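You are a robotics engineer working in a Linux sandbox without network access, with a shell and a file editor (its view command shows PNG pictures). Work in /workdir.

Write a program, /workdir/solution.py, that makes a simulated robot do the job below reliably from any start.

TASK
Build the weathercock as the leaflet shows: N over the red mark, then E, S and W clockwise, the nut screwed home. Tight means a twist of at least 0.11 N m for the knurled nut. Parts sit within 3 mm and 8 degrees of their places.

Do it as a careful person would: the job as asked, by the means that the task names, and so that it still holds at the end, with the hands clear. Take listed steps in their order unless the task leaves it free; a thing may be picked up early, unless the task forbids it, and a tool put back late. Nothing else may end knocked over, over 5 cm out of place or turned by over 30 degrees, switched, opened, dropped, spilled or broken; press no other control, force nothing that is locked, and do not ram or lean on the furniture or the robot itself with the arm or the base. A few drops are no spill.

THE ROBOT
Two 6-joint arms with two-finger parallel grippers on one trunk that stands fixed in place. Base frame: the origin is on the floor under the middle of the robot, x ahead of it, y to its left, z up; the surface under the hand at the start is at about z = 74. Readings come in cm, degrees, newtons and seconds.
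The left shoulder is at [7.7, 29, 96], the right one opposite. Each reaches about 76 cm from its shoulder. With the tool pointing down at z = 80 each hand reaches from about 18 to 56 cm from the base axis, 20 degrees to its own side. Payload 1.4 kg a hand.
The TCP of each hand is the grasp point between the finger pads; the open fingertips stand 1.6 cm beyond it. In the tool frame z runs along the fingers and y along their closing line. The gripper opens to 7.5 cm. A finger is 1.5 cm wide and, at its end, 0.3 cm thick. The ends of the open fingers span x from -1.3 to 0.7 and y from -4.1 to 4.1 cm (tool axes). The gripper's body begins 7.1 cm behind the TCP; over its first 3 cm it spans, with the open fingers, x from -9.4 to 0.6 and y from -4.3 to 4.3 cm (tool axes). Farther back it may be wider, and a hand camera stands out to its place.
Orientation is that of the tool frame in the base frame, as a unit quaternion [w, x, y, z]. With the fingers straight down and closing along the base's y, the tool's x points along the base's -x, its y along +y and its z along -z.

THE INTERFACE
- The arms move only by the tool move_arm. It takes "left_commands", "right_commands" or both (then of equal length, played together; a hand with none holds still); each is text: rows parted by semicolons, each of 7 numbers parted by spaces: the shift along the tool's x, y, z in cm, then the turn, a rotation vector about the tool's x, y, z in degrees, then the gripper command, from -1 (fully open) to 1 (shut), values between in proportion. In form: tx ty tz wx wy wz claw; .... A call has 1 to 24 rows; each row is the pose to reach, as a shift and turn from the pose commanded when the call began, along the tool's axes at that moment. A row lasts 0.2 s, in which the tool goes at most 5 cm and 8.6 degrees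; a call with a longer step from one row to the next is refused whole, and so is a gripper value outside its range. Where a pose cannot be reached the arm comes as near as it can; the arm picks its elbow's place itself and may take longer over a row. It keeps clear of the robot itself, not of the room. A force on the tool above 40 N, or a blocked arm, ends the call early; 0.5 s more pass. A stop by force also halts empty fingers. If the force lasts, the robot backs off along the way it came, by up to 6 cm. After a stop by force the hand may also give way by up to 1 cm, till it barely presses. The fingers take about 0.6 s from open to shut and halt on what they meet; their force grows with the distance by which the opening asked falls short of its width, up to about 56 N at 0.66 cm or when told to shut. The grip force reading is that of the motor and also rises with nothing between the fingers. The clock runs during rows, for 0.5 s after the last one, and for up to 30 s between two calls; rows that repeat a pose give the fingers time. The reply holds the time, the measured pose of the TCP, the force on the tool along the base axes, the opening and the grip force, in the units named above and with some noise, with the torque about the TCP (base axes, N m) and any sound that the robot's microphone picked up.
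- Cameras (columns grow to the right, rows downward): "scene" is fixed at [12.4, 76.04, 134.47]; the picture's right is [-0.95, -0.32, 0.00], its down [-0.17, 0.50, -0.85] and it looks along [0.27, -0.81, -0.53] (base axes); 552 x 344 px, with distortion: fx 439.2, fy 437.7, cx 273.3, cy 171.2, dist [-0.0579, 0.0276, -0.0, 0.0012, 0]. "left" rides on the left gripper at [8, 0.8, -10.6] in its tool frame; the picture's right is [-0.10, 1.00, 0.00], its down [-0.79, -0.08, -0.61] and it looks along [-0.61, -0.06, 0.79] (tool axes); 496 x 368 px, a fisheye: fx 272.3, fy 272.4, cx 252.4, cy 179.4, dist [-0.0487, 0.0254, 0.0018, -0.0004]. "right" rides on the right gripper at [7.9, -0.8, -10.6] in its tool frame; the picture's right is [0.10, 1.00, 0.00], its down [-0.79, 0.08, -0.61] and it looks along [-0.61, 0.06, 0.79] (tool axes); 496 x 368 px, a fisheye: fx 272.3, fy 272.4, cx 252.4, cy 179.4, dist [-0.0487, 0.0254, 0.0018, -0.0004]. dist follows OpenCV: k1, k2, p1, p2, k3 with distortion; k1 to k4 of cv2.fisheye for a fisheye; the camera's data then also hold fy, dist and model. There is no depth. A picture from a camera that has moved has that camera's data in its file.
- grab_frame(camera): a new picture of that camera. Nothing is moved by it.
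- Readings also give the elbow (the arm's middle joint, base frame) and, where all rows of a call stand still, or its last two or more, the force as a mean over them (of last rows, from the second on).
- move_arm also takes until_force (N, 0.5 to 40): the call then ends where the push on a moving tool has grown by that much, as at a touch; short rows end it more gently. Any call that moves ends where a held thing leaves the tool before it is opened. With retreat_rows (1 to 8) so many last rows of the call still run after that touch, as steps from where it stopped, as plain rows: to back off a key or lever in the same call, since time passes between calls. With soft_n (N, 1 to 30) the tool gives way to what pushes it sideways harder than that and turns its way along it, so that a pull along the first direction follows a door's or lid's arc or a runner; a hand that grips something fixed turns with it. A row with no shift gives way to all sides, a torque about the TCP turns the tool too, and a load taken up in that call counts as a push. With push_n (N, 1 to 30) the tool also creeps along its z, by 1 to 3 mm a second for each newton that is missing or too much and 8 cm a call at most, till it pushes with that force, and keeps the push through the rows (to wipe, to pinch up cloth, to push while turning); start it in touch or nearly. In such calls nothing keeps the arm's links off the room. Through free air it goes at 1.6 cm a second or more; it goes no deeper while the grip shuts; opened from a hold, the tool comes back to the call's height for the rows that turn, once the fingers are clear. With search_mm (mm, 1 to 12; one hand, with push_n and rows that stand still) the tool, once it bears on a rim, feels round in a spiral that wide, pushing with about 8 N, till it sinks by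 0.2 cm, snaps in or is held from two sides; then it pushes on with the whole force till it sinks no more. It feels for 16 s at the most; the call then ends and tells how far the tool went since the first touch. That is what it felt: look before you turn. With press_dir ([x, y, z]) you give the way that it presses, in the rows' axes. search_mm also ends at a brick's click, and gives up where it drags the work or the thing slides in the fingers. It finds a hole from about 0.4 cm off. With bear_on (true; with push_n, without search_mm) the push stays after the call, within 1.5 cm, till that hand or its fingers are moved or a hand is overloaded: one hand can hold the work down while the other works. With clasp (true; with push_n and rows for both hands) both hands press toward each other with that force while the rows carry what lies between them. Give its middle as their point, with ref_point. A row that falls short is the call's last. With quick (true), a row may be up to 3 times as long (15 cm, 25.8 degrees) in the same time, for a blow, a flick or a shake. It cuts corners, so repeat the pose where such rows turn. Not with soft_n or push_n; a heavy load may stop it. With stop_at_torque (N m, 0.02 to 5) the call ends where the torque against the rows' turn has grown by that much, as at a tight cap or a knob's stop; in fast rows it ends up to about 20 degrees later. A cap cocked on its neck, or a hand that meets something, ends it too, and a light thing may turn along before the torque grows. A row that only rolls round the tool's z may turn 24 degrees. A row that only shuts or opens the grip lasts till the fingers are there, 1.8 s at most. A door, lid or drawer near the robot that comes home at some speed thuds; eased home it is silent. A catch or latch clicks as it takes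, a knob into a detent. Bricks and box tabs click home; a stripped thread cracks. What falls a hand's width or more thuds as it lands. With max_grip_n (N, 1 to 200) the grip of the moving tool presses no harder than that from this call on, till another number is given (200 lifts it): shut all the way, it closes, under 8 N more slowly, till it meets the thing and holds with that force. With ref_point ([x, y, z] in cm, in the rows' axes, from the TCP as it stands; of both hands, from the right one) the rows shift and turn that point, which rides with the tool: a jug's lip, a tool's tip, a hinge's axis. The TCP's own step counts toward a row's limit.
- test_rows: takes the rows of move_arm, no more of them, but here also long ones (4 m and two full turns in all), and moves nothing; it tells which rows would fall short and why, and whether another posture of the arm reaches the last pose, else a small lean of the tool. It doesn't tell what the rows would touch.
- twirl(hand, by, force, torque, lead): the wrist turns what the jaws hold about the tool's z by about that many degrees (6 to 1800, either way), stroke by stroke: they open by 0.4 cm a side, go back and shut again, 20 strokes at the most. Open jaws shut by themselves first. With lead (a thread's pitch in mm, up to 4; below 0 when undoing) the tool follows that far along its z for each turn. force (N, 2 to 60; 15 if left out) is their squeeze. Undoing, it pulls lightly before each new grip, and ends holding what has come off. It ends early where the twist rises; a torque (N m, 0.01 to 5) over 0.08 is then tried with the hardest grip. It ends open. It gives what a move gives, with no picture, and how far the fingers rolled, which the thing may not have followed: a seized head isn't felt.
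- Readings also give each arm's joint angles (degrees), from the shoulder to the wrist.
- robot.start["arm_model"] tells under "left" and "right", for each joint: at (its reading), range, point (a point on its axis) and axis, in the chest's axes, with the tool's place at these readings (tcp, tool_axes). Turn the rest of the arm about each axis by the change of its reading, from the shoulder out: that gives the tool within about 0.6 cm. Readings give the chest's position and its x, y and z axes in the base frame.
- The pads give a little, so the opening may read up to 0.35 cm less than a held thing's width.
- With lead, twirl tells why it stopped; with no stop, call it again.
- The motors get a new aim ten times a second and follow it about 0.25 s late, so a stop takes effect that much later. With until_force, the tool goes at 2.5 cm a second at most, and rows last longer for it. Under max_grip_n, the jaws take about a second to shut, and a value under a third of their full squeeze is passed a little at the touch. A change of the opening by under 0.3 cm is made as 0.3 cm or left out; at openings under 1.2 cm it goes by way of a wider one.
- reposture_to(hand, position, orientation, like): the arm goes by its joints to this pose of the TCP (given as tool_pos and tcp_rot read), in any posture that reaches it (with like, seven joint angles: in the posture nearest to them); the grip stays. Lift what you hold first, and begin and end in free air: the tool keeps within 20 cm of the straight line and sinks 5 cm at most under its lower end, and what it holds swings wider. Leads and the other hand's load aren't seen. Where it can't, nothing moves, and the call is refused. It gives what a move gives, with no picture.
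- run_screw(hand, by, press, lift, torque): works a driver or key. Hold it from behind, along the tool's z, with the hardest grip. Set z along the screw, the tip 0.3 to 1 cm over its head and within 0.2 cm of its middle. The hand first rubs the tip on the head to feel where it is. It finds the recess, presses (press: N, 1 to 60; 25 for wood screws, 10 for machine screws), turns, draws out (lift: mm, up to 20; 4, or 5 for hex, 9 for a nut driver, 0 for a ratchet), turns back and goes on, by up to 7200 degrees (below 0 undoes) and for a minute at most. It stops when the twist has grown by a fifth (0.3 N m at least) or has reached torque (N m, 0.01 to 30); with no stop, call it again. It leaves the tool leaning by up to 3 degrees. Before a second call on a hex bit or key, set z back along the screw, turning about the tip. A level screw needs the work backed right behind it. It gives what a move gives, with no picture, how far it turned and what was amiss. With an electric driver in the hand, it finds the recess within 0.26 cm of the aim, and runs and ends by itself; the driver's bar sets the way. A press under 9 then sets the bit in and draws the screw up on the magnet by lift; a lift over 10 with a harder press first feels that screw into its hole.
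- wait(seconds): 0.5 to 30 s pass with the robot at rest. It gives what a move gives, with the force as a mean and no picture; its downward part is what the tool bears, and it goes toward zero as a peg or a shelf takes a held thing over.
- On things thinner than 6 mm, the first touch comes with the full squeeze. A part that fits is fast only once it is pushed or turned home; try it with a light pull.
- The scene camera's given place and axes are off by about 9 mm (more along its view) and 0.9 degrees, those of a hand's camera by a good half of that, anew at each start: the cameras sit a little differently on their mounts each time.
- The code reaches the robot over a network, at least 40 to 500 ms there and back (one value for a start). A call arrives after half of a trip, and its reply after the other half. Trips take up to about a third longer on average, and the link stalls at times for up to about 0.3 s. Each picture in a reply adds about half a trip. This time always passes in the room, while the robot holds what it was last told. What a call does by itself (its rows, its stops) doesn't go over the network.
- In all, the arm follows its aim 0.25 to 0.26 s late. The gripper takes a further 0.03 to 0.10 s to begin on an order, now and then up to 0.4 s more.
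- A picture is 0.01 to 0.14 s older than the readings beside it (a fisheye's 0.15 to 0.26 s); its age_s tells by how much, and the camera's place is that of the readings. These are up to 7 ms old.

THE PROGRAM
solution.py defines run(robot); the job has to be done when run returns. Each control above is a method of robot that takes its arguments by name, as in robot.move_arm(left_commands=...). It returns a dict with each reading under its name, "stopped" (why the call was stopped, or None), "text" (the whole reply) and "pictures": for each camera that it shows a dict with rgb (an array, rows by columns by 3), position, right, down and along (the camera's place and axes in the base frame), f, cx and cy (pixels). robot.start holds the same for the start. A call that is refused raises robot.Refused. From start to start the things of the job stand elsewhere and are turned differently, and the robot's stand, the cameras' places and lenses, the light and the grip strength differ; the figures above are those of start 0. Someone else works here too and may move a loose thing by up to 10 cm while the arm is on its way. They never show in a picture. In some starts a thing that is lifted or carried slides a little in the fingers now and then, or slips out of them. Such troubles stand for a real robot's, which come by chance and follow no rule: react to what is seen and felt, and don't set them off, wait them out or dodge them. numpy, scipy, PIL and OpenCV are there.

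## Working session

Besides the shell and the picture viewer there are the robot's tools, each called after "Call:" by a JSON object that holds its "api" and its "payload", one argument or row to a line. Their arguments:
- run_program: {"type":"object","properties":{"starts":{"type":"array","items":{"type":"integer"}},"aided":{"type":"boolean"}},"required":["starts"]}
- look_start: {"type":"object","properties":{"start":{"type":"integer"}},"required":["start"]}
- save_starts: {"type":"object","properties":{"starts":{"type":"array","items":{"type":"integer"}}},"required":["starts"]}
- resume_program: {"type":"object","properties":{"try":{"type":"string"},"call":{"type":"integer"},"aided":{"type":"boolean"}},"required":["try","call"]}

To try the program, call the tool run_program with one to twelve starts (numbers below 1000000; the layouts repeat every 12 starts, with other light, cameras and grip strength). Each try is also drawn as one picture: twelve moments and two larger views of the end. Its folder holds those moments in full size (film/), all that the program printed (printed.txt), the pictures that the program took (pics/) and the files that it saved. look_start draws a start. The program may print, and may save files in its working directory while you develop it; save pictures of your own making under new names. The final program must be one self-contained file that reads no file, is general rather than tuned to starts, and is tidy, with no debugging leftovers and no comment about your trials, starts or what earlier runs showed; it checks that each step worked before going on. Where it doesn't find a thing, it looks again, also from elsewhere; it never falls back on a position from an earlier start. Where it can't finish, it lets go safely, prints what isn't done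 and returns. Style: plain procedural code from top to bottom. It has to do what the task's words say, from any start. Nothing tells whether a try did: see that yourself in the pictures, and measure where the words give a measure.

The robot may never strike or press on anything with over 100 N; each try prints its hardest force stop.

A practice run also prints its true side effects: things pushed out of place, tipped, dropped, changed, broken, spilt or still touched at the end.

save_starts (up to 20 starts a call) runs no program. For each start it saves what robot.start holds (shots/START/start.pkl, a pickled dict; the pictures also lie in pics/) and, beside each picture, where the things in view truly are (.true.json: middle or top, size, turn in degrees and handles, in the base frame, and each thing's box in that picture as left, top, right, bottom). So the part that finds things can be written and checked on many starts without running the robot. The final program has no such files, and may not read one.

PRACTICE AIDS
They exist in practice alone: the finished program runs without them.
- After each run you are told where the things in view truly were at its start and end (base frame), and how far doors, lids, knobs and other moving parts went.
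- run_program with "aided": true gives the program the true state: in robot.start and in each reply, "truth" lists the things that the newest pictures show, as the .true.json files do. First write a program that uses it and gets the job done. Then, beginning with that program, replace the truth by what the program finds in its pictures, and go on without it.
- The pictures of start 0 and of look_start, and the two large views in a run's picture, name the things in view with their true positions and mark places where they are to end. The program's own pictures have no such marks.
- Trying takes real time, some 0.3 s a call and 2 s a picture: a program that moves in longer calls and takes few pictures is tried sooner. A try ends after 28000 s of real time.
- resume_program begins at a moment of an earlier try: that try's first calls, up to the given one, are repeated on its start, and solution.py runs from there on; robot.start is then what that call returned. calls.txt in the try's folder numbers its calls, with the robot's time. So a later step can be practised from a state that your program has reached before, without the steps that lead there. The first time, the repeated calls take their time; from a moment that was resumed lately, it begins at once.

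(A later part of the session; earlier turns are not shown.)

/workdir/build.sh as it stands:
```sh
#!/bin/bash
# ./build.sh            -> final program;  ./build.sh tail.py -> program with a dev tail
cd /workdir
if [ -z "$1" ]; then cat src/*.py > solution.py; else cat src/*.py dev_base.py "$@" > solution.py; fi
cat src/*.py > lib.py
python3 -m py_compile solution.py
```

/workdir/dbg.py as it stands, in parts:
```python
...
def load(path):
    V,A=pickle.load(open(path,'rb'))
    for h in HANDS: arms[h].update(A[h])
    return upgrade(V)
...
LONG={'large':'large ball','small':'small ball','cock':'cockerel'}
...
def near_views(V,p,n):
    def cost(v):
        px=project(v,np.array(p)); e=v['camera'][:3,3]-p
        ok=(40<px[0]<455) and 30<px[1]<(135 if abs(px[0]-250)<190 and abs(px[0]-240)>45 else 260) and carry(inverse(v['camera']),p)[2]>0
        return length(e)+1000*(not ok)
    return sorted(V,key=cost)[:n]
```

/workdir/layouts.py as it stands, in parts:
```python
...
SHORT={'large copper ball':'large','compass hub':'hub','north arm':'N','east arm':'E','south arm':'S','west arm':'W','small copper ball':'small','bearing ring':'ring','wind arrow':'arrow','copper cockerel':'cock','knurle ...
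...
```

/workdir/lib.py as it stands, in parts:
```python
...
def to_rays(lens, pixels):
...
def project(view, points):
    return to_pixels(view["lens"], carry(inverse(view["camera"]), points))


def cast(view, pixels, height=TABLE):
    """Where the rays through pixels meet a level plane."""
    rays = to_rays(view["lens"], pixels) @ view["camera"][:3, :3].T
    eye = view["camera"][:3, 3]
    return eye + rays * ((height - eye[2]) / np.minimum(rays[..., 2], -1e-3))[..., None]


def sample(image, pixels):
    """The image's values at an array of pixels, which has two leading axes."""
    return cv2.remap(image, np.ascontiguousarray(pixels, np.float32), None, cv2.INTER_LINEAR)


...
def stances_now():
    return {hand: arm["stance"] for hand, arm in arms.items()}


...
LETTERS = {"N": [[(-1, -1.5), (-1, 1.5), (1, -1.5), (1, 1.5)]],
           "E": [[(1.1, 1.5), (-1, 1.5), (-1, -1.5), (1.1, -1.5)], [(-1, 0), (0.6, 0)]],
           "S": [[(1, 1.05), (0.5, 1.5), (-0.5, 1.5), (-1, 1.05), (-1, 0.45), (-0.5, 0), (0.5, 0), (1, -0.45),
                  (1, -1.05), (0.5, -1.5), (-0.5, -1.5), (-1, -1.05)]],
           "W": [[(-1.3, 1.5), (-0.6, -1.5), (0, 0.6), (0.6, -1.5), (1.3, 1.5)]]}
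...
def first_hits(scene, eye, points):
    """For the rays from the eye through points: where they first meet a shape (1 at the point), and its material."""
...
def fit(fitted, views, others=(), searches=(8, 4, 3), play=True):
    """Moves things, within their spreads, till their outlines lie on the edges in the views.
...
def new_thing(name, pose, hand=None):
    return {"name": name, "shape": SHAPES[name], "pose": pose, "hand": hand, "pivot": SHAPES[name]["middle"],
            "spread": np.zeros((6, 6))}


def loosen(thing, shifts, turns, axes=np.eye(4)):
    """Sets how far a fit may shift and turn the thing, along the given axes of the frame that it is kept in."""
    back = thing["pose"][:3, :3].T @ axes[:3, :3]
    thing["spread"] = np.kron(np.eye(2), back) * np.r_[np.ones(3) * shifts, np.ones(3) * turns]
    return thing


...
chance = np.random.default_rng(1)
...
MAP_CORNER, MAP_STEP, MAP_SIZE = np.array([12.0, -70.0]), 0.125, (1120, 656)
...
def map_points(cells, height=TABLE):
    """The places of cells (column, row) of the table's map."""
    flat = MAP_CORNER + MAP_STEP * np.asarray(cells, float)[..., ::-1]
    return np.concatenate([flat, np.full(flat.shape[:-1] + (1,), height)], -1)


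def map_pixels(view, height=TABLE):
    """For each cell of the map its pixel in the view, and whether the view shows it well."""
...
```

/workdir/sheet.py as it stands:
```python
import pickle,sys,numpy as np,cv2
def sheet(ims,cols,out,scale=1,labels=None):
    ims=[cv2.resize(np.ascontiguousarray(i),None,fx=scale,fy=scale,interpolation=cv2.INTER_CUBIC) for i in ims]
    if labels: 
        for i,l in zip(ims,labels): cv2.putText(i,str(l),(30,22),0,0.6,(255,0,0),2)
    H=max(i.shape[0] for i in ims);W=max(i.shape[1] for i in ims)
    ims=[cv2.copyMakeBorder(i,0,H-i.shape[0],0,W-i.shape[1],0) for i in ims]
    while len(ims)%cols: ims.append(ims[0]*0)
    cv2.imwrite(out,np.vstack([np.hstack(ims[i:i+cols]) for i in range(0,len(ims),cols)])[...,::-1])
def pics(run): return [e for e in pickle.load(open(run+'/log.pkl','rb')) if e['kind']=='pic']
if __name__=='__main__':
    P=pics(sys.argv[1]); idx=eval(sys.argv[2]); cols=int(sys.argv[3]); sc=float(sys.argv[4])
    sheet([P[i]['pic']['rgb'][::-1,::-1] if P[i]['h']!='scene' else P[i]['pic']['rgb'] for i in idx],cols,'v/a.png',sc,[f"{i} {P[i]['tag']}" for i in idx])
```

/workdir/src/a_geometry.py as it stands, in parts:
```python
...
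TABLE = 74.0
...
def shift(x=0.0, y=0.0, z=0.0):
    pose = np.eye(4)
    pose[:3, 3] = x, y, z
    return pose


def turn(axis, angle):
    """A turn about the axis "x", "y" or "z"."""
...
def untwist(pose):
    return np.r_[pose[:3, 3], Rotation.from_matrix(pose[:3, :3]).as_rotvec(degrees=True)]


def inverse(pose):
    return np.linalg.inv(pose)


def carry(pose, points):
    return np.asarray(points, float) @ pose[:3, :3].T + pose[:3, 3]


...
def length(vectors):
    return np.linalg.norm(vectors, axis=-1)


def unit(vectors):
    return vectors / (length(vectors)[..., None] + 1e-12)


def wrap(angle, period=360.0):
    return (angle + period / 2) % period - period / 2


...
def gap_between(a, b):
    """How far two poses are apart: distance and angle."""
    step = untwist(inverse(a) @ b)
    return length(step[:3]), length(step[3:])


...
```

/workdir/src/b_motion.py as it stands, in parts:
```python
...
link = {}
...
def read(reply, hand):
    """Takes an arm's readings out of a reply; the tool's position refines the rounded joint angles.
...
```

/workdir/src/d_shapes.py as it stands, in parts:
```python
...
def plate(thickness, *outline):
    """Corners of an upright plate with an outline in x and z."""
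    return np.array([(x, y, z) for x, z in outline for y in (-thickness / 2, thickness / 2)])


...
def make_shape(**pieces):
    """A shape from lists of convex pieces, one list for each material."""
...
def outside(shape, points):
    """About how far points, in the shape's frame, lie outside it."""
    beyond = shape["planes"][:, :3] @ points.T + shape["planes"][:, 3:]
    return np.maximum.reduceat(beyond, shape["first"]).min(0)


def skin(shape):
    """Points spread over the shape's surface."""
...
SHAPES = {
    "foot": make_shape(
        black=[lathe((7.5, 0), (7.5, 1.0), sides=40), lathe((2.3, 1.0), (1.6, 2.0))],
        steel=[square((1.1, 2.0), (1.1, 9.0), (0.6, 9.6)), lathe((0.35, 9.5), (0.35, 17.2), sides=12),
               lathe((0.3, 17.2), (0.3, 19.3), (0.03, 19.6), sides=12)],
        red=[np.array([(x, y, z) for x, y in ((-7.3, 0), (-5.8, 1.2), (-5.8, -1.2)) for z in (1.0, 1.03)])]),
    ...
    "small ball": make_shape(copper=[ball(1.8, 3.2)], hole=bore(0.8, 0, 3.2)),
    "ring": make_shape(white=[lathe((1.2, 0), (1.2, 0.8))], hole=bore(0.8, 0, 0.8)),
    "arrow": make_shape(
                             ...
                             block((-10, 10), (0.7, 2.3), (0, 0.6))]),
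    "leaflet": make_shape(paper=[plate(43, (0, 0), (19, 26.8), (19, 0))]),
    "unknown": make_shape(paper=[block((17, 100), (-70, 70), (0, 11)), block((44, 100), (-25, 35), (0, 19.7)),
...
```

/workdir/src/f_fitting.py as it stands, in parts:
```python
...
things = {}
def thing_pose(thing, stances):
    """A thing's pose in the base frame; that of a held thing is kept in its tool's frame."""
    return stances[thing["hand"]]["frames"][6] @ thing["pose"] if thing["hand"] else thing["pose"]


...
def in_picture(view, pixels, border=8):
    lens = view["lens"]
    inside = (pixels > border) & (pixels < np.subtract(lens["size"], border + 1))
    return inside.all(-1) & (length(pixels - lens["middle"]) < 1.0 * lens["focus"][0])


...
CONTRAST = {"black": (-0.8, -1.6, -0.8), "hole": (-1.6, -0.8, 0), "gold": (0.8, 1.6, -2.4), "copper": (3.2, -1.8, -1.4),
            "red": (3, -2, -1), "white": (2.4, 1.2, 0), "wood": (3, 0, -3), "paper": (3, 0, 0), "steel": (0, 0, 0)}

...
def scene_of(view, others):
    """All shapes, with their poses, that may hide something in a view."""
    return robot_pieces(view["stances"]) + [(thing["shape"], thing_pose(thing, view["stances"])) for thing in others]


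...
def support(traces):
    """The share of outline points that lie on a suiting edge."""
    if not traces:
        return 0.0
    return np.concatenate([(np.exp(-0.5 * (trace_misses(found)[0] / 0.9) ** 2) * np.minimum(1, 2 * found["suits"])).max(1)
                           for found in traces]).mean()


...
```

Call:
{"api": "run_program", "payload": {
  "starts": [2,3,4,6,7,8,9,10,11],
  "aided": true
}}

```text
start 2: the program ran to its end; ended at 279 s after 84 calls; force stops 0; side effects: none; picture: runs/011_start2/film.png
truly, at the start (base frame, cm): large copper ball middle [38.5, 17.9, 76.3], turned -5.0 degrees; compass hub middle [50.5, 45.9, 75.5], turned 4.0 degrees; north arm middle [31.4, 24.7, 74.6], turned -6.0 degrees; east arm middle [64.3, 29.5, 74.6], turned 99.0 degrees; south arm middle [55.8, 18.5, 74.6], turned 159.0 degrees; west arm middle [39.1, 1.8, 74.6], turned 146.0 degrees; small copper ball middle [52.8, -27.5, 75.6], turned -2.0 degrees; bearing ring middle [50.5, -19.4, 74.4], turned 98.0 degrees; wind arrow middle [51.4, -41.5, 75.2], turned 17.0 degrees; copper cockerel middle [34.9, -22.8, 79.1], turned -160.0 degrees; knurled nut middle [60.4, -16.8, 74.6], turned -79.0 degrees; weathercock foot middle [54.0, 1.0, 83.8], turned -90.0 degrees
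truly, at the end (base frame, cm): large copper ball middle [38.5, 17.9, 76.3], turned -5.0 degrees; compass hub middle [50.5, 45.9, 75.5], turned 4.0 degrees; north arm middle [31.4, 24.7, 74.6], turned -6.0 degrees; east arm middle [64.3, 29.5, 74.6], turned 99.0 degrees; south arm middle [55.8, 18.5, 74.6], turned 159.0 degrees; west arm middle [39.1, 1.8, 74.6], turned 146.0 degrees; small copper ball middle [52.8, -27.5, 75.6], turned -2.0 degrees; bearing ring middle [50.5, -19.4, 74.4], turned 98.0 degrees; wind arrow middle [51.4, -41.5, 75.2], turned 17.0 degrees; copper cockerel middle [34.9, -22.8, 79.1], turned -160.0 degrees; knurled nut middle [60.4, -16.8, 74.6], turned -79.0 degrees
share 0.5 5347
share 0.55 11067
share 0.7 13842
time 402.3420469760895 84

start 3: the program ran to its end; ended at 268 s after 83 calls; force stops 0; side effects: none; picture: runs/011_start3/film.png
truly, at the start (base frame, cm): large copper ball middle [43.3, 18.2, 76.3], turned 172.0 degrees; compass hub middle [56.5, 22.2, 75.5], turned 148.0 degrees; north arm middle [70.4, 10.9, 74.6], turned 42.0 degrees; east arm middle [34.5, 33.9, 74.6], turned 129.0 degrees; south arm middle [64.3, 35.7, 74.6], turned 106.0 degrees; west arm middle [33.0, 10.2, 74.6], turned -12.0 degrees; small copper ball middle [33.0, -10.5, 75.6], turned 78.0 degrees; bearing ring middle [43.0, -40.8, 74.4], turned -53.0 degrees; wind arrow middle [47.2, -20.5, 75.2], turned 50.0 degrees; copper cockerel middle [63.1, -15.0, 79.1], turned -156.0 degrees; knurled nut middle [38.1, -1.5, 74.6], turned -34.0 degrees
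truly, at the end (base frame, cm): large copper ball middle [43.3, 18.2, 76.3], turned 172.0 degrees; compass hub middle [56.5, 22.2, 75.5], turned 148.0 degrees; north arm middle [70.4, 10.9, 74.6], turned 42.0 degrees; east arm middle [34.5, 33.9, 74.6], turned 129.0 degrees; south arm middle [64.3, 35.7, 74.6], turned 106.0 degrees; west arm middle [33.0, 10.2, 74.6], turned -12.0 degrees; small copper ball middle [33.0, -10.5, 75.6], turned 78.0 degrees; bearing ring middle [43.0, -40.8, 74.4], turned -53.0 degrees; wind arrow middle [47.2, -20.5, 75.2], turned 50.0 degrees; copper cockerel middle [63.1, -15.0, 79.1], turned -156.0 degrees; knurled nut middle [38.1, -1.5, 74.6], turned -34.0 degrees
share 0.54 6257
share 0.54 11571
share 0.67 14057
time 415.7441222667694 83

start 4: the program ran to its end; ended at 266 s after 83 calls; force stops 0; side effects: none; picture: runs/011_start4/film.png
truly, at the start (base frame, cm): large copper ball middle [32.9, 15.4, 76.3], turned -123.0 degrees; compass hub middle [61.1, 11.1, 75.5], turned 81.0 degrees; north arm middle [48.9, 13.4, 74.6], turned 84.0 degrees; east arm middle [69.8, 33.5, 74.6], turned -124.0 degrees; south arm middle [34.6, 5.3, 74.6], turned 134.0 degrees; west arm middle [52.2, 32.9, 75.7], turned 28.0 degrees; small copper ball middle [38.0, -46.0, 75.6], turned -51.0 degrees; bearing ring middle [49.0, -28.8, 74.4], turned 64.0 degrees; wind arrow middle [37.4, -18.3, 75.2], turned -157.0 degrees; copper cockerel middle [70.6, -35.2, 79.1], turned -83.0 degrees; knurled nut middle [54.4, -16.8, 74.6], turned -105.0 degrees; weathercock foot middle [54.0, -4.0, 83.8], turned -90.0 degrees
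truly, at the end (base frame, cm): large copper ball middle [32.9, 15.4, 76.3], turned -123.0 degrees; compass hub middle [61.1, 11.1, 75.5], turned 81.0 degrees; north arm middle [48.9, 13.4, 74.6], turned 84.0 degrees; east arm middle [69.8, 33.5, 74.6], turned -124.0 degrees; south arm middle [34.6, 5.3, 74.6], turned 134.0 degrees; west arm middle [52.2, 32.9, 75.7], turned 28.0 degrees; small copper ball middle [38.0, -46.0, 75.6], turned -51.0 degrees; bearing ring middle [49.0, -28.8, 74.4], turned 64.0 degrees; wind arrow middle [37.4, -18.3, 75.2], turned -157.0 degrees; copper cockerel middle [70.6, -35.2, 79.1], turned -83.0 degrees; knurled nut middle [54.4, -16.8, 74.6], turned -105.0 degrees
share 0.46 4725
share 0.5 9715
share 0.64 13035
time 411.2752251625061 83

start 6: the program ran to its end; ended at 271 s after 82 calls; force stops 0; side effects: none; picture: runs/011_start6/film.png
truly, at the start (base frame, cm): large copper ball middle [30.5, 38.9, 76.3], turned -57.0 degrees; compass hub middle [50.3, 26.8, 75.5], turned -154.0 degrees; north arm middle [58.5, 46.1, 74.6], turned -177.0 degrees; east arm middle [63.9, 29.1, 74.6], turned -109.0 degrees; south arm middle [34.8, 12.1, 74.6], turned -111.0 degrees; west arm middle [32.8, 26.6, 74.6], turned 128.0 degrees; small copper ball middle [55.2, -5.9, 75.6], turned 27.0 degrees; bearing ring middle [66.0, 9.4, 74.4], turned 74.0 degrees; wind arrow middle [27.8, -14.5, 75.2], turned 101.0 degrees; copper cockerel middle [47.5, -19.3, 79.1], turned 68.0 degrees; knurled nut middle [45.5, -1.7, 74.6], turned -153.0 degrees; weathercock foot middle [54.0, 11.0, 83.8], turned -90.0 degrees
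truly, at the end (base frame, cm): large copper ball middle [30.5, 38.9, 76.3], turned -57.0 degrees; compass hub middle [50.3, 26.8, 75.5], turned -154.0 degrees; north arm middle [58.5, 46.1, 74.6], turned -177.0 degrees; east arm middle [63.9, 29.1, 74.6], turned -109.0 degrees; south arm middle [34.8, 12.1, 74.6], turned -111.0 degrees; west arm middle [32.8, 26.6, 74.6], turned 128.0 degrees; small copper ball middle [55.2, -5.9, 75.6], turned 27.0 degrees; bearing ring middle [66.0, 9.4, 74.4], turned 74.0 degrees; wind arrow middle [27.8, -14.5, 75.2], turned 101.0 degrees; copper cockerel middle [47.5, -19.3, 79.1], turned 68.0 degrees; knurled nut middle [45.5, -1.7, 74.6], turned -153.0 degrees
share 0.53 5327
share 0.59 14217
share 0.69 17119
time 405.0684268474579 82

start 7: the program ran to its end; ended at 264 s after 82 calls; force stops 0; side effects: none; picture: runs/011_start7/film.png
truly, at the start (base frame, cm): large copper ball middle [46.0, 16.6, 76.3], turned -11.0 degrees; compass hub middle [35.1, -4.5, 75.5], turned 60.0 degrees; north arm middle [65.8, 33.9, 74.6], turned 69.0 degrees; east arm middle [31.5, 28.8, 74.6], turned -51.0 degrees; south arm middle [36.1, 10.0, 74.6], turned 124.0 degrees; west arm middle [56.1, 17.5, 74.6], turned 46.0 degrees; small copper ball middle [45.0, -32.5, 75.6], turned 42.0 degrees; bearing ring middle [46.3, -25.7, 74.4], turned 45.0 degrees; wind arrow middle [38.1, -16.1, 75.2], turned 2.0 degrees; copper cockerel middle [66.6, -18.9, 79.1], turned 100.0 degrees; knurled nut middle [53.3, -34.0, 74.6], turned -119.0 degrees
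truly, at the end (base frame, cm): large copper ball middle [46.0, 16.6, 76.3], turned -11.0 degrees; compass hub middle [35.1, -4.5, 75.5], turned 60.0 degrees; north arm middle [65.8, 33.9, 74.6], turned 69.0 degrees; east arm middle [31.5, 28.8, 74.6], turned -51.0 degrees; south arm middle [36.1, 10.0, 74.6], turned 124.0 degrees; small copper ball middle [45.0, -32.5, 75.6], turned 42.0 degrees; bearing ring middle [46.3, -25.7, 74.4], turned 45.0 degrees; wind arrow middle [38.1, -16.1, 75.2], turned 2.0 degrees; copper cockerel middle [66.6, -18.9, 79.1], turned 100.0 degrees; knurled nut middle [53.3, -34.0, 74.6], turned -119.0 degrees
share 0.51 5759
share 0.6 11225
share 0.68 12071
time 413.2918221950531 82

start 8: the program ran to its end; ended at 274 s after 84 calls; force stops 0; side effects: none; picture: runs/011_start8/film.png
truly, at the start (base frame, cm): large copper ball middle [45.9, 24.7, 76.3], turned -114.0 degrees; compass hub middle [56.7, 20.4, 75.5], turned -30.0 degrees; north arm middle [35.4, 19.4, 74.6], turned -138.0 degrees; east arm middle [66.4, 21.5, 74.6], turned 91.0 degrees; south arm middle [39.2, 40.9, 74.6], turned -34.0 degrees; west arm middle [42.4, 9.3, 74.6], turned -179.0 degrees; small copper ball middle [45.8, -30.3, 75.6], turned -20.0 degrees; bearing ring middle [45.9, -17.2, 74.4], turned 144.0 degrees; wind arrow middle [27.3, -25.6, 75.2], turned -44.0 degrees; copper cockerel middle [70.8, -28.6, 79.1], turned -125.0 degrees; knurled nut middle [60.1, -13.0, 74.6], turned 95.0 degrees; weathercock foot middle [54.0, 1.0, 83.8], turned -90.0 degrees
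truly, at the end (base frame, cm): large copper ball middle [45.9, 24.7, 76.3], turned -114.0 degrees; compass hub middle [56.7, 20.4, 75.5], turned -30.0 degrees; north arm middle [35.4, 19.4, 74.6], turned -138.0 degrees; east arm middle [66.4, 21.5, 74.6], turned 91.0 degrees; south arm middle [39.2, 40.9, 74.6], turned -34.0 degrees; west arm middle [42.4, 9.3, 74.6], turned -179.0 degrees; small copper ball middle [45.8, -30.3, 75.6], turned -20.0 degrees; bearing ring middle [45.9, -17.2, 74.4], turned 144.0 degrees; wind arrow middle [27.3, -25.6, 75.2], turned -44.0 degrees; copper cockerel middle [70.8, -28.6, 79.1], turned -125.0 degrees; knurled nut middle [60.1, -13.0, 74.6], turned 95.0 degrees
share 0.49 4806
share 0.49 8896
share 0.64 11620
time 413.454115152359 84

start 9: the program ran to its end; ended at 278 s after 82 calls; force stops 0; side effects: none; picture: runs/011_start9/film.png
truly, at the start (base frame, cm): large copper ball middle [37.5, 12.6, 76.3], turned 127.0 degrees; compass hub middle [66.4, 31.8, 75.5], turned 6.0 degrees; north arm middle [37.3, 45.2, 74.6], turned -2.0 degrees; east arm middle [70.7, 52.7, 74.6], turned -40.0 degrees; south arm middle [35.9, 26.8, 74.6], turned -105.0 degrees; west arm middle [52.9, 26.3, 74.6], turned 145.0 degrees; small copper ball middle [45.1, -25.6, 75.6], turned -161.0 degrees; bearing ring middle [55.3, -9.5, 74.4], turned -80.0 degrees; wind arrow middle [48.6, -1.6, 75.2], turned 12.0 degrees; copper cockerel middle [34.5, -22.9, 79.1], turned -26.0 degrees; knurled nut middle [65.7, 0.8, 74.6], turned 85.0 degrees; weathercock foot middle [54.0, 11.0, 83.8], turned -90.0 degrees
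truly, at the end (base frame, cm): large copper ball middle [37.5, 12.6, 76.3], turned 127.0 degrees; compass hub middle [66.4, 31.8, 75.5], turned 6.0 degrees; north arm middle [37.3, 45.2, 74.6], turned -2.0 degrees; east arm middle [70.7, 52.7, 74.6], turned -40.0 degrees; south arm middle [35.9, 26.8, 74.6], turned -105.0 degrees; west arm middle [52.9, 26.3, 74.6], turned 145.0 degrees; small copper ball middle [45.1, -25.6, 75.6], turned -161.0 degrees; bearing ring middle [55.3, -9.5, 74.4], turned -80.0 degrees; wind arrow middle [48.6, -1.6, 75.2], turned 12.0 degrees; copper cockerel middle [34.5, -22.9, 79.1], turned -26.0 degrees; knurled nut middle [65.7, 0.8, 74.6], turned 85.0 degrees
share 0.51 5590
share 0.5 8684
share 0.58 11530
time 404.8086965084076 82

start 10: the program ran to its end; ended at 298 s after 84 calls; force stops 0; side effects: none; picture: runs/011_start10/film.png
truly, at the start (base frame, cm): large copper ball middle [25.7, 21.1, 76.3], turned 50.0 degrees; compass hub middle [51.3, 17.3, 75.5], turned 147.0 degrees; north arm middle [47.8, 40.7, 74.6], turned -14.0 degrees; east arm middle [41.0, 24.4, 75.8], turned 86.0 degrees; south arm middle [67.4, 36.8, 74.6], turned 116.0 degrees; west arm middle [34.6, 25.1, 74.6], turned -146.0 degrees; small copper ball middle [68.8, -12.2, 75.6], turned -83.0 degrees; bearing ring middle [35.4, -6.5, 74.4], turned 166.0 degrees; wind arrow middle [34.5, -38.9, 75.2], turned -178.0 degrees; copper cockerel middle [48.1, -25.3, 79.1], turned 2.0 degrees; knurled nut middle [52.5, -19.1, 74.6], turned -13.0 degrees; weathercock foot middle [54.0, 1.0, 83.8], turned -90.0 degrees
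truly, at the end (base frame, cm): large copper ball middle [25.7, 21.1, 76.3], turned 50.0 degrees; compass hub middle [51.3, 17.3, 75.5], turned 147.0 degrees; north arm middle [47.8, 40.7, 74.6], turned -14.0 degrees; east arm middle [41.0, 24.4, 75.8], turned 86.0 degrees; south arm middle [67.4, 36.8, 74.6], turned 116.0 degrees; west arm middle [34.6, 25.1, 74.6], turned -146.0 degrees; small copper ball middle [68.8, -12.2, 75.6], turned -83.0 degrees; bearing ring middle [35.4, -6.5, 74.4], turned 166.0 degrees; wind arrow middle [34.5, -38.9, 75.2], turned -178.0 degrees; copper cockerel middle [48.1, -25.3, 79.1], turned 2.0 degrees; knurled nut middle [52.5, -19.1, 74.6], turned -13.0 degrees
share 0.57 5443
share 0.57 9210
share 0.66 10552
time 435.71880531311035 84

start 11: the program ran to its end; ended at 277 s after 82 calls; force stops 0; side effects: none; picture: runs/011_start11/film.png
truly, at the start (base frame, cm): large copper ball middle [47.4, 25.3, 76.3], turned -47.0 degrees; compass hub middle [57.6, 26.2, 75.5], turned 173.0 degrees; north arm middle [63.0, 39.2, 74.6], turned 61.0 degrees; east arm middle [47.8, 50.3, 75.8], turned 65.0 degrees; south arm middle [38.9, 35.1, 74.6], turned -37.0 degrees; west arm middle [33.5, 10.4, 74.6], turned -90.0 degrees; small copper ball middle [38.5, -3.0, 75.6], turned -31.0 degrees; bearing ring middle [67.6, -19.3, 74.4], turned -133.0 degrees; wind arrow middle [47.1, -10.9, 75.2], turned -79.0 degrees; copper cockerel middle [60.4, -5.5, 79.1], turned -114.0 degrees; knurled nut middle [37.9, -29.2, 74.6], turned -120.0 degrees; weathercock foot middle [54.0, 11.0, 83.8], turned -90.0 degrees
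truly, at the end (base frame, cm): large copper ball middle [47.4, 25.3, 76.3], turned -47.0 degrees; compass hub middle [57.6, 26.2, 75.5], turned 173.0 degrees; north arm middle [63.0, 39.2, 74.6], turned 61.0 degrees; east arm middle [47.8, 50.3, 75.8], turned 65.0 degrees; south arm middle [38.9, 35.1, 74.6], turned -37.0 degrees; west arm middle [33.5, 10.4, 74.6], turned -90.0 degrees; small copper ball middle [38.5, -3.0, 75.6], turned -31.0 degrees; bearing ring middle [67.6, -19.3, 74.4], turned -133.0 degrees; wind arrow middle [47.1, -10.9, 75.2], turned -79.0 degrees; copper cockerel middle [60.4, -5.5, 79.1], turned -114.0 degrees; knurled nut middle [37.9, -29.2, 74.6], turned -120.0 degrees
share 0.52 5044
share 0.57 13049
share 0.69 16664
time 396.0427734851837 82
```

```bash
cd /workdir && cat >> dbg.py <<'E'
import glob
def cal_path(s): return (glob.glob(f'/workdir/runs/010_start{s}/views.pkl')+glob.glob(f'/workdir/runs/011_start{s}/views.pkl'))[0]
def truth_of(s):
    from layouts import SHORT
    L=pickle.load(open(cal_path(s).replace('views','log'),'rb')); d={}
    for e in L:
        for t in e['reply'].get('truth') or []:
            if t['name'] in SHORT: d[LONG.get(SHORT[t['name']],SHORT[t['name']])]=t
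    return d
E
cat > t3.py <<'E'
from dbg import *
out=[]
for s in (1,6,9,10):
    V=load(cal_path(s))
    P=map_points(np.dstack(np.meshgrid(np.arange(60,1060,1.6),np.arange(40,600,1.6))),74.8)
    S=[]
    for v in V:
        px=project(v,P); ok=sample(v['clear'],px)>0; ok&=(unit(P-v['camera'][:3,3])[...,2]<-.35)
        c=np.log(sample(v['image'],px)+12); c-=np.median(c[ok],0); c[~ok]=np.nan; S.append(c)
    S=np.array(S); m=np.nanmedian(S,0); out.append(np.clip(np.nan_to_num(np.exp(m)*(110,130,160)),0,255).astype(np.uint8)[::-1,::-1])
    if s in(9,): out.append(np.dstack([np.clip((~np.isnan(S[...,0])).sum(0)*25,0,255).astype(np.uint8)]*3)[::-1,::-1])
sheet(out,3,'v/a.png')
print(truth_of(3)['foot'],truth_of(7)['foot'])
E
python3 t3.py 2>&1 | grep -v Warn
```

```text
{'name': 'weathercock foot', 'centre': [54.0, 1.0, 83.8], 'size': [15.0, 15.0, 19.6], 'yaw': -90.0, 'tilt': 0, 'foot_top_z': [74.0, 93.6]} {'name': 'weathercock foot', 'centre': [54.0, 1.0, 83.8], 'size': [15.0, 15.0, 19.6], 'yaw': -90.0, 'tilt': 0, 'foot_top_z': [74.0, 93.6]}
```

View /workdir/v/a.png

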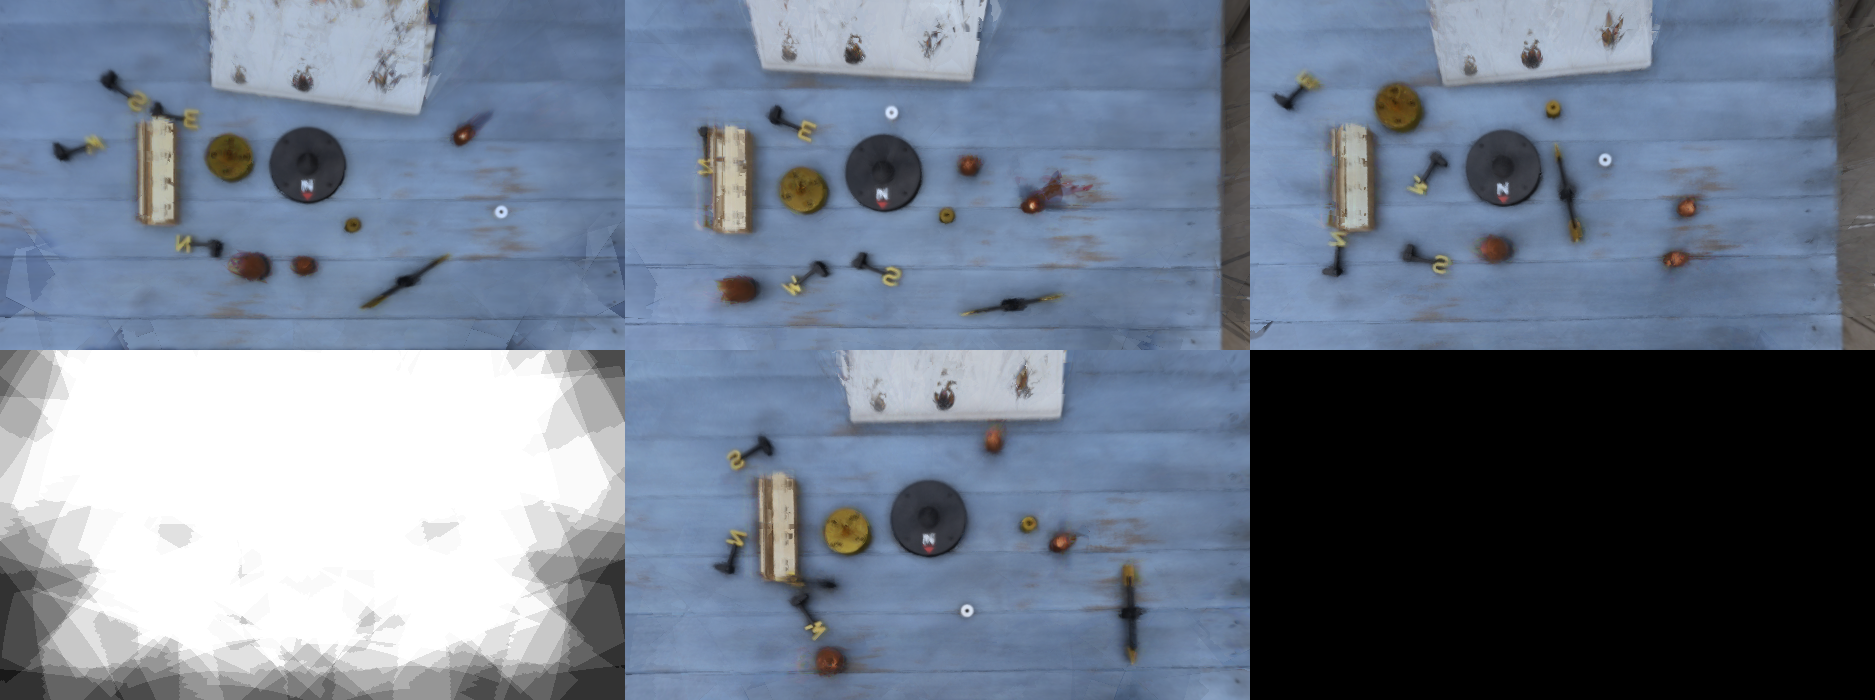

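```bash
cd /workdir && cat > t3.py <<'E'
from dbg import *
import collections
D=collections.defaultdict(list)
for s in range(12):
    V=load(cal_path(s)); tr=truth_of(s)
    def mk(g):
        out={}
        for n,t in tr.items():
            T=g@shift(t['centre'][0],t['centre'][1],74)@turn('z',t['yaw'])
            if n in LETTERS: T=T@shift(-3.7,.5,.8)@turn('y',4.3)@turn('x',90) if t['tilt']>45 else T@shift(-3.7,0,1.6)@turn('y',5.5)
            if n=='foot': T=T@turn('z',90)
            if n=='cockerel': T=T@shift(1,0,0)
            out[n]=new_thing(n,T)
        return out
    Th=mk(np.eye(4)); a=[];b=[]
    for n in ('foot','hub','large ball','small ball'):
        t=Th[n]; a.append(t['pose'][:2,3].copy()); loosen(t,(2,2,.05),(.01,.01,.01)); fit([t],near_views(V,t['pose'][:3,3],8),[],(20,12,6,3),False); b.append(t['pose'][:2,3])
    a=np.array(a)@[1,1j]; b=np.array(b)@[1,1j]; r=np.vdot(a-a.mean(),b-b.mean()); r/=abs(r); o=b.mean()-r*a.mean()
    g=shift(o.real,o.imag)@turn('z',np.degrees(np.angle(r))); Th=mk(g); sup=[]
    for n,t in Th.items():
        loosen(t,(.5,.5,.1),(.2,2 if n in LETTERS else .2,5)); fit([t],near_views(V,carry(t['pose'],t['pivot']),8),Th.values(),(6,4,3),False); sup.append(t['support'])
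    print(s,untwist(g)[[0,1,5]],abs(r*a+o-b),np.array(sup))
    pickle.dump({n:t['pose'] for n,t in Th.items()},open(f'v/poses{s}.pkl','wb'))
    for v in V[::2]:
        px=np.dstack(np.meshgrid(np.arange(0,496,2.),np.arange(0,368,2.))); R=to_rays(v['lens'],px).reshape(-1,3)
        _,m=first_hits([(t['shape'],t['pose']) for t in Th.values()],v['camera'][:3,3],carry(v['camera'],30*R)); m=m.reshape(px.shape[:2])
        P=cast(v,px); ok=(v['clear'][::2,::2]>0); tab=ok&(P[...,0]>22)&(P[...,0]<66)&(abs(P[...,1])<58)
        if tab.sum()<500: continue
        c=np.log(v['image'][::2,::2]+12); us=np.median(c[tab],0); c=c-us; D['usual'].append(us[None])
        for name in ('black','gold','copper','white','red'):
            k=cv2.erode((m==name).astype(np.uint8),np.ones((3,3)))>0; D[name].append(c[k&ok])
        D['table'].append(c[tab&(cv2.erode((m=='').astype(np.uint8),np.ones((5,5)))>0)&(P[...,1]<tr['foot']['centre'][1]+20)][::10])
        D['wood'].append(c[tab&(abs(P[...,1]-tr['foot']['centre'][1]-29)<1.5)&(abs(P[...,0]-tr['foot']['centre'][0])<6)])
F=np.array([[1,0,-1],[1,-1,0],[0,1,-1],[0,1,0]])
for k,x in D.items():
    x=np.vstack(x)@F.T; print(k,len(x)); print(np.percentile(x,[1,5,25,50,75,95,99],axis=0).T)
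E
python3 t3.py
```

```text
0 [-1.32 -0.01 -1.02] [0.01 0.03 0.01 0.04] [0.88 0.85 0.79 0.79 0.65 0.79 0.88 0.8  0.77 0.74 0.96 0.85]
1 [-0.01 -0.16  0.02] [0.02 0.05 0.03 0.04] [0.78 0.86 0.77 0.7  0.76 0.83 0.83 0.72 0.74 0.74 0.95 0.84]
2 [-1.33 -0.19 -0.47] [0.04 0.09 0.06 0.11] [0.87 0.86 0.67 0.71 0.74 0.79 0.9  0.78 0.87 0.68 0.92 0.86]
3 [-1.22 -0.01  1.38] [0.03 0.05 0.03 0.  ] [0.85 0.84 0.83 0.75 0.74 0.85 0.84 0.77 0.84 0.77 0.97 0.88]
4 [-0.41 -0.15  2.06] [0.03 0.13 0.11 0.2 ] [0.83 0.91 0.83 0.86 0.76 0.81 0.88 0.8  0.88 0.73 0.94 0.86]
5 [-1.64  0.25 -1.38] [0.03 0.05 0.04 0.04] [0.82 0.85 0.74 0.8  0.73 0.77 0.87 0.68 0.81 0.72 0.95 0.84]
6 [-1.82  0.02 -0.3 ] [0.03 0.07 0.09 0.13] [0.83 0.86 0.63 0.84 0.78 0.77 0.86 0.75 0.85 0.72 0.94 0.84]
7 [ 0.19  0.11 -0.82] [0.05 0.01 0.04 0.  ] [0.86 0.86 0.74 0.75 0.75 0.82 0.86 0.8  0.89 0.74 0.96 0.87]
8 [-0.85  0.36 -1.52] [0.03 0.1  0.1  0.18] [0.8  0.87 0.7  0.81 0.69 0.76 0.88 0.77 0.72 0.7  0.92 0.85]
9 [-0.41 -0.22  1.05] [0.02 0.12 0.07 0.11] [0.84 0.91 0.73 0.85 0.66 0.78 0.89 0.72 0.85 0.66 0.96 0.85]
10 [-0.77  0.03  0.66] [0.01 0.01 0.05 0.05] [0.86 0.86 0.77 0.65 0.79 0.64 0.84 0.7  0.81 0.71 0.93 0.86]
11 [-1.67  0.48  0.21] [0.01 0.03 0.01 0.03] [0.83 0.89 0.63 0.82 0.76 0.86 0.82 0.83 0.87 0.71 0.95 0.88]
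usual 156
[[-0.36 -0.34 -0.24 -0.15 -0.1  -0.04 -0.01]
 [-0.15 -0.14 -0.09 -0.06 -0.03 -0.01  0.  ]
 [-0.24 -0.22 -0.15 -0.1  -0.06 -0.03 -0.01]
 [ 4.56  4.67  4.79  4.89  4.98  5.07  5.11]]
black 104178
[[-0.08  0.04  0.15  0.19  0.23  0.29  0.34]
 [-0.    0.05  0.1   0.12  0.14  0.17  0.21]
 [-0.11 -0.02  0.04  0.07  0.09  0.13  0.17]
 [-1.98 -1.56 -0.99 -0.83 -0.72 -0.54  0.46]]
gold 27944
[[ 0.23  0.88  1.17  1.31  1.49  1.9   2.31]
 [ 0.1   0.17  0.24  0.3   0.37  0.51  0.71]
 [ 0.2   0.67  0.93  1.01  1.12  1.42  1.7 ]
 [-1.24 -0.97 -0.43  0.02  0.27  0.45  0.6 ]]
copper 26686
[[ 0.39  0.68  1.08  1.22  1.33  1.53  1.77]
 [ 0.24  0.39  0.6   0.67  0.74  0.85  1.02]
 [ 0.1   0.23  0.48  0.54  0.6   0.7   0.82]
 [-1.65 -1.41 -1.1  -0.9  -0.49  0.11  0.37]]
white 355
[[ 0.09  0.13  0.18  0.21  0.28  0.33  0.36]
 [ 0.04  0.05  0.08  0.1   0.12  0.15  0.18]
 [ 0.04  0.07  0.09  0.12  0.15  0.19  0.2 ]
 [-0.03  0.27  0.49  0.56  0.64  0.72  0.81]]
red 63
[[ 1.02  1.04  1.09  1.16  1.22  1.29  1.38]
 [ 0.85  0.87  0.93  0.99  1.04  1.1   1.2 ]
 [ 0.07  0.08  0.16  0.18  0.2   0.22  0.22]
 [-0.68 -0.66 -0.58 -0.48 -0.42 -0.32 -0.31]]
table 115411
[[-0.3  -0.17 -0.05 -0.02  0.01  0.08  0.23]
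 [-0.14 -0.08 -0.03 -0.01  0.    0.04  0.13]
 [-0.18 -0.09 -0.02 -0.01  0.01  0.04  0.11]
 [-0.78 -0.37 -0.07  0.02  0.08  0.17  0.23]]
wood 20333
[[ 0.06  0.36  0.46  0.53  0.67  1.14  1.43]
 [ 0.02  0.13  0.17  0.21  0.29  0.48  0.6 ]
 [ 0.03  0.22  0.28  0.33  0.39  0.66  0.87]
 [-1.54 -1.11 -0.37  0.33  0.42  0.49  0.55]]
```

```bash
cd /workdir && cat > src/i_finding.py <<'E'
# ---------------------------------------------------------------- finding things on the table

COLOURS = {"table": ((-0.01, -0.01, 0), (0.05, 0.06, 0.25)), "shadow": ((-0.07, -0.09, -0.6), (0.05, 0.06, 0.4)),
           "black": ((0.12, 0.07, -1.0), (0.05, 0.06, 0.35)), "gold": ((0.3, 0.95, -0.1), (0.12, 0.28, 0.45)),
           "copper": ((0.66, 0.53, -0.8), (0.15, 0.15, 0.5)), "white": ((0.1, 0.12, 0.5), (0.05, 0.06, 0.18)),
           "red": ((1.0, 0.18, -0.5), (0.2, 0.12, 0.3)), "wood": ((0.21, 0.33, 0.3), (0.07, 0.08, 0.3))}
LAYERS = np.array([0.3, 0.8, 1.4, 2.1, 3.0, 4.2, 6.0, 8.0])
CELL = 3 * MAP_STEP
UNDERSIDES = {"base": (0, 0, -1), "top": (0, 0, 1), "back": (0, -1, 0), "front": (0, 1, 0), "end": (-1, 0, 0)}
PARTS = ["large ball", "hub", "N", "E", "S", "W", "small ball", "ring", "arrow", "nut", "cockerel"]
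ROUND = ("large ball", "small ball", "ring", "nut")


def rest_pose(name, underside):
    """How a thing lies on the table with that side down, its middle over the origin."""
    shape = SHAPES[name]
    faces = ConvexHull(shape["corners"]).equations
    face = max(faces, key=lambda face: face[:3] @ UNDERSIDES[underside] / -(face[:3] @ shape["middle"] + face[3]))
    pose = np.eye(4)
    pose[:3, :3] = Rotation.align_vectors([(0, 0, -1)], [face[:3]])[0].as_matrix()
    pose[:3, 3] = *-carry(pose, shape["middle"])[:2], TABLE - face[3]
    return pose


def materials_in(view):
    """For each pixel how likely each material is, judged by its colour against the table's."""
    pixels, good = map_pixels(view)
    tint = np.log(cv2.GaussianBlur(view["image"], (0, 0), 0.6) + 12)
    usual = sample(tint, pixels[80:440:4, 100:-100:4])[good[80:440:4, 100:-100:4]]
    tint -= np.median(usual, 0) if len(usual) else tint.mean((0, 1))
    tint = tint @ np.array([(1, -1, 0), (0, 1, -1), (0, 1, 0)], np.float32).T
    odds = np.dstack([(1 + (((tint - mean) / spread) ** 2).sum(2) / 6) ** -5 for mean, spread in COLOURS.values()])
    return (odds / (odds.sum(2, keepdims=True) + 0.001)).astype(np.float32)


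def material_cells(views):
    """How surely each cell above the table holds each material: bare table speaks against it, other things less so."""
    votes = 0
    for view in views:
        likely, layers = materials_in(view), []
        for height in LAYERS:
            pixels, good = (grid[1::3, 1::3] for grid in map_pixels(view, TABLE + height))
            near = 30 / length(map_points(np.dstack(np.meshgrid(*(np.arange(1, size, 3) for size in MAP_SIZE))))
                               - view["camera"][:3, 3])
            layers.append(sample(likely, pixels) * (good * near ** 3).astype(np.float32)[..., None])
        votes = votes + np.array(layers)
    total = votes.sum(3, keepdims=True)
    against = 0.75 * votes[..., :2].sum(3, keepdims=True) + 0.25 * total + 0.05
    return votes / (against + 0.75 * votes)


def rub_out(cells, thing):
    """Takes a thing that is known out of the cells."""
    layer, row, column = np.nonzero(cells[..., 2:].max(3) > 0.15)
    points = map_points(np.c_[column, row] * 3 + 1) + np.outer(LAYERS[layer], (0, 0, 1))
    points = carry(inverse(thing_pose(thing, stances_now())), points)
    near = np.flatnonzero(length(points - thing["shape"]["middle"]) < thing["shape"]["radius"] + 1)
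    near = near[outside(thing["shape"], points[near]) < 0.5]
    cells[layer[near], row[near], column[near]] = 0


def probes(name, rest):
    """Points in and just outside a resting thing, each with its layer, its material's number and its weight."""
    shape = SHAPES[name]
    corners = carry(rest, shape["corners"])
    layers = chance.choice(np.flatnonzero(LAYERS < corners[:, 2].max() - TABLE + 1), 12000)
    points = np.c_[chance.uniform(corners.min(0)[:2] - 1.5, corners.max(0)[:2] + 1.5, (12000, 2)), TABLE + LAYERS[layers]]
    beyond = np.maximum.reduceat(shape["planes"][:, :3] @ carry(inverse(rest), points).T + shape["planes"][:, 3:], shape["first"])
    material, beyond = shape["material"][beyond.argmin(0)], beyond.min(0)
    chosen, weights, kinds = [], [], []
    for kind in set(material) & set(COLOURS):
        for group, weight in ((beyond < 0.05, 1), ((beyond > 0.4) & (beyond < 1.2), -0.7)):
            members = np.flatnonzero(group & (material == kind))[:120]
            chosen += list(members)
            weights += [weight / len(members) for _ in members]
            kinds += [list(COLOURS).index(kind)] * len(members)
    return points[chosen, :2], layers[chosen], np.array(kinds), np.array(weights) / len(set(kinds))


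def likely_poses(name, undersides, cells, count=4):
    """The poses on the table in which a thing best explains the cells, with their scores."""
    found = []
    for underside in undersides:
        rest = rest_pose(name, underside)
        points, layers, kinds, weights = probes(name, rest)
        inner = np.flatnonzero((weights > 0) & (kinds == np.bincount(kinds[weights > 0]).argmax()))
        anchor = inner[length(points[inner]).argmin()]
        seeds = np.argwhere(cells[layers[anchor], :, :, kinds[anchor]] > 0.35)
        seeds = seeds[::1 + len(seeds) // 2500]
        for yaw in [0] if name in ROUND and underside == "base" else range(0, 360, 6) if len(seeds) else []:
            spots = seeds[:, None] + np.rint((points - points[anchor]) @ turn("z", yaw)[:2, :2].T / CELL).astype(int)
            rows, columns = np.clip(spots, 0, np.subtract(cells.shape[1:3], 1)).transpose(2, 0, 1)
            scores = cells[layers, rows, columns, kinds] @ weights
            for k in np.argsort(-scores)[:40]:
                found.append((scores[k], shift(*map_points(seeds[k, ::-1] * 3 + 1, 0)) @ turn("z", yaw)
                              @ shift(*-points[anchor]) @ rest))
    best = []
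    for score, pose in sorted(found, key=lambda item: -item[0])[:600]:
        if len(best) < count and all(max(np.divide(gap_between(pose, other), (1.5, 25))) > 1 for _, other in best):
            best.append((score, pose))
    return best


def share_seen(view, points, scene):
    """The share of points that a view shows with nothing in front."""
    eye = view["camera"][:3, 3]
    return np.mean(in_picture(view, project(view, points), 15) & (first_hits(scene, eye, points)[0] > 0.99))


def sample_points(thing):
    points = skin(thing["shape"])
    return carry(thing_pose(thing, stances_now()), points[::1 + len(points) // 25])


def best_views(thing, views, count=8):
    others, points = [other for other in things.values() if other["name"] != thing["name"]], sample_points(thing)
    return sorted(views, key=lambda view: length(view["camera"][:3, 3] - points.mean(0))
                  / (0.01 + share_seen(view, points, scene_of(view, others))))[:count]


def on_table(thing, shifts=0.5, yaw=6.0):
    """Lets a fit move the thing as it might lie on the table."""
    return loosen(thing, (shifts, shifts, 0.04), (0.5, 0.5, yaw))


def find(names, undersides, cells, views):
    """Finds things of like build, the surest first, and enters them among the known things."""
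    found = []
    for name in names:
        for score, pose in likely_poses(name, undersides, cells, 2 + len(names)):
            thing = on_table(new_thing(name, pose))
            traces = fit([thing], best_views(thing, views), things.values(), play=False)
            marks = support([{**found, **{key: found[key][found["material"] != "black"] for key in ("points", "ways", "edges", "suits")}}
                             for found in traces]) if name in LETTERS else thing["support"]
            found.append((score + thing["support"] + marks, score, marks, thing))
    for worth, score, marks, thing in sorted(found, key=lambda item: -item[0]):
        middle = carry(thing["pose"], thing["pivot"])
        taken = any(length(carry(things[name]["pose"], things[name]["pivot"]) - middle) < 1.5 for name in names if name in things)
        thing["worth"] = (score, thing["support"], marks)
        link.setdefault("cands", []).append((thing["name"], middle, thing["worth"]))
        if thing["name"] not in things and not taken and score > 0.15 and thing["support"] > 0.45:
            things[thing["name"]] = thing
            rub_out(cells, thing)


def survey(views):
    cells = material_cells(views)
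    things.clear()
    for name in ("foot", "leaflet", "rack", "hub", "arrow", "cockerel", "large ball", "small ball"):
        find([name], ["base"], cells, views)
    find(list(LETTERS), ["back", "front", "base"], cells, views)
    for name in ("nut", "ring"):
        find([name], ["base"], cells, views)


E
python3 - <<'E'
p='/workdir/src/d_shapes.py'; s=open(p).read()
s=s.replace('''make_shape(paper=[plate(43, (0, 0), (19, 26.8), (19, 0))])''','''make_shape(white=[plate(42, (0, 0), (0, 0.5), (18.6, 27), (19, 26.7), (0.5, 0))])''').replace('make_shape(paper=','make_shape(white=')
open(p,'w').write(s)
E
sed -i 's/"paper": (3, 0, 0), //' src/f_fitting.py
./build.sh; cat > t4.py <<'E'
from dbg import *
import sys,time
for s in eval(sys.argv[1]):
    V=load(cal_path(s)); P=pickle.load(open(f'v/poses{s}.pkl','rb')); t0=time.time(); link['cands']=[]
    survey(V); print('layout',s,round(time.time()-t0), 'missing',[n for n in PARTS+['foot','rack','leaflet'] if n not in things]); o=[]
    for n,t in things.items():
        if n in P:
            d=length(carry(t['pose'],t['pivot'])-carry(P[n],t['pivot'])); a=gap_between(t['pose'],P[n])[1]; a=0 if n in ROUND else wrap(a,90) if n=='hub' else a
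            rival=max([sum(w) for m,mid,w in link['cands'] if (m==n)!=(length(mid-carry(t['pose'],t['pivot']))<1.5) and (m==n or n in LETTERS and m in LETTERS)]+[0])
            o.append('%s %s%.2f/%.0f (%.2f %.2f %.2f; +%.2f)'%(n[:5],'BAD ' if d>.4 or abs(a)>6 else '',d,a,*t['worth'],sum(t['worth'])-rival))
        else: o.append('%s %s (%.2f %.2f)'%(n,untwist(inverse(things['foot']['pose'])@t['pose']).round(1),*t['worth'][:2]))
    print('  '+' | '.join(o))
    pickle.dump({n:t['pose'] for n,t in things.items()},open(f'v/found{s}.pkl','wb'))
E
python3 t4.py "[0,6]"
```

```text
layout 0 25 missing ['cockerel', 'leaflet']
  foot BAD 0.03/103 (0.29 0.80 0.80; +1.89) | rack [-28.6  -8.8   0.    0.1   0.7 103.3] (0.64 0.91) | hub 0.04/-0 (0.69 0.84 0.84; +2.38) | arrow 0.02/0 (0.67 0.82 0.82; +2.31) | large 0.04/0 (0.71 0.88 0.88; +1.55) | small 0.02/0 (0.76 0.88 0.88; +0.86) | E 0.01/0 (0.75 0.80 0.75; +0.37) | W 0.01/1 (0.73 0.77 0.72; +0.31) | N 0.02/0 (0.70 0.77 0.75; +0.30) | S 0.03/0 (0.69 0.62 0.58; +-0.04) | nut 0.01/0 (0.83 0.96 0.96; +2.08) | ring 0.03/0 (0.69 0.83 0.83; +1.31)
layout 6 25 missing ['leaflet']
  foot BAD 0.06/127 (0.25 0.78 0.78; +1.82) | rack [-22.8 -19.5   0.   -0.1   0.5 126.8] (0.51 0.82) | hub 0.01/-0 (0.68 0.85 0.85; +2.38) | arrow 0.06/0 (0.62 0.77 0.77; +2.15) | cocke 0.02/1 (0.63 0.69 0.69; +1.07) | large 0.03/0 (0.73 0.81 0.81; +1.48) | small 0.01/0 (0.79 0.84 0.84; +2.47) | W 0.02/2 (0.75 0.78 0.74; +0.44) | E 0.01/0 (0.66 0.82 0.75; +0.17) | S 0.01/1 (0.72 0.77 0.71; +0.13) | N BAD 0.63/180 (0.56 0.61 0.59; +-0.12) | nut 0.01/0 (0.84 0.94 0.94; +2.73) | ring 0.09/0 (0.76 0.79 0.79; +1.28)
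```

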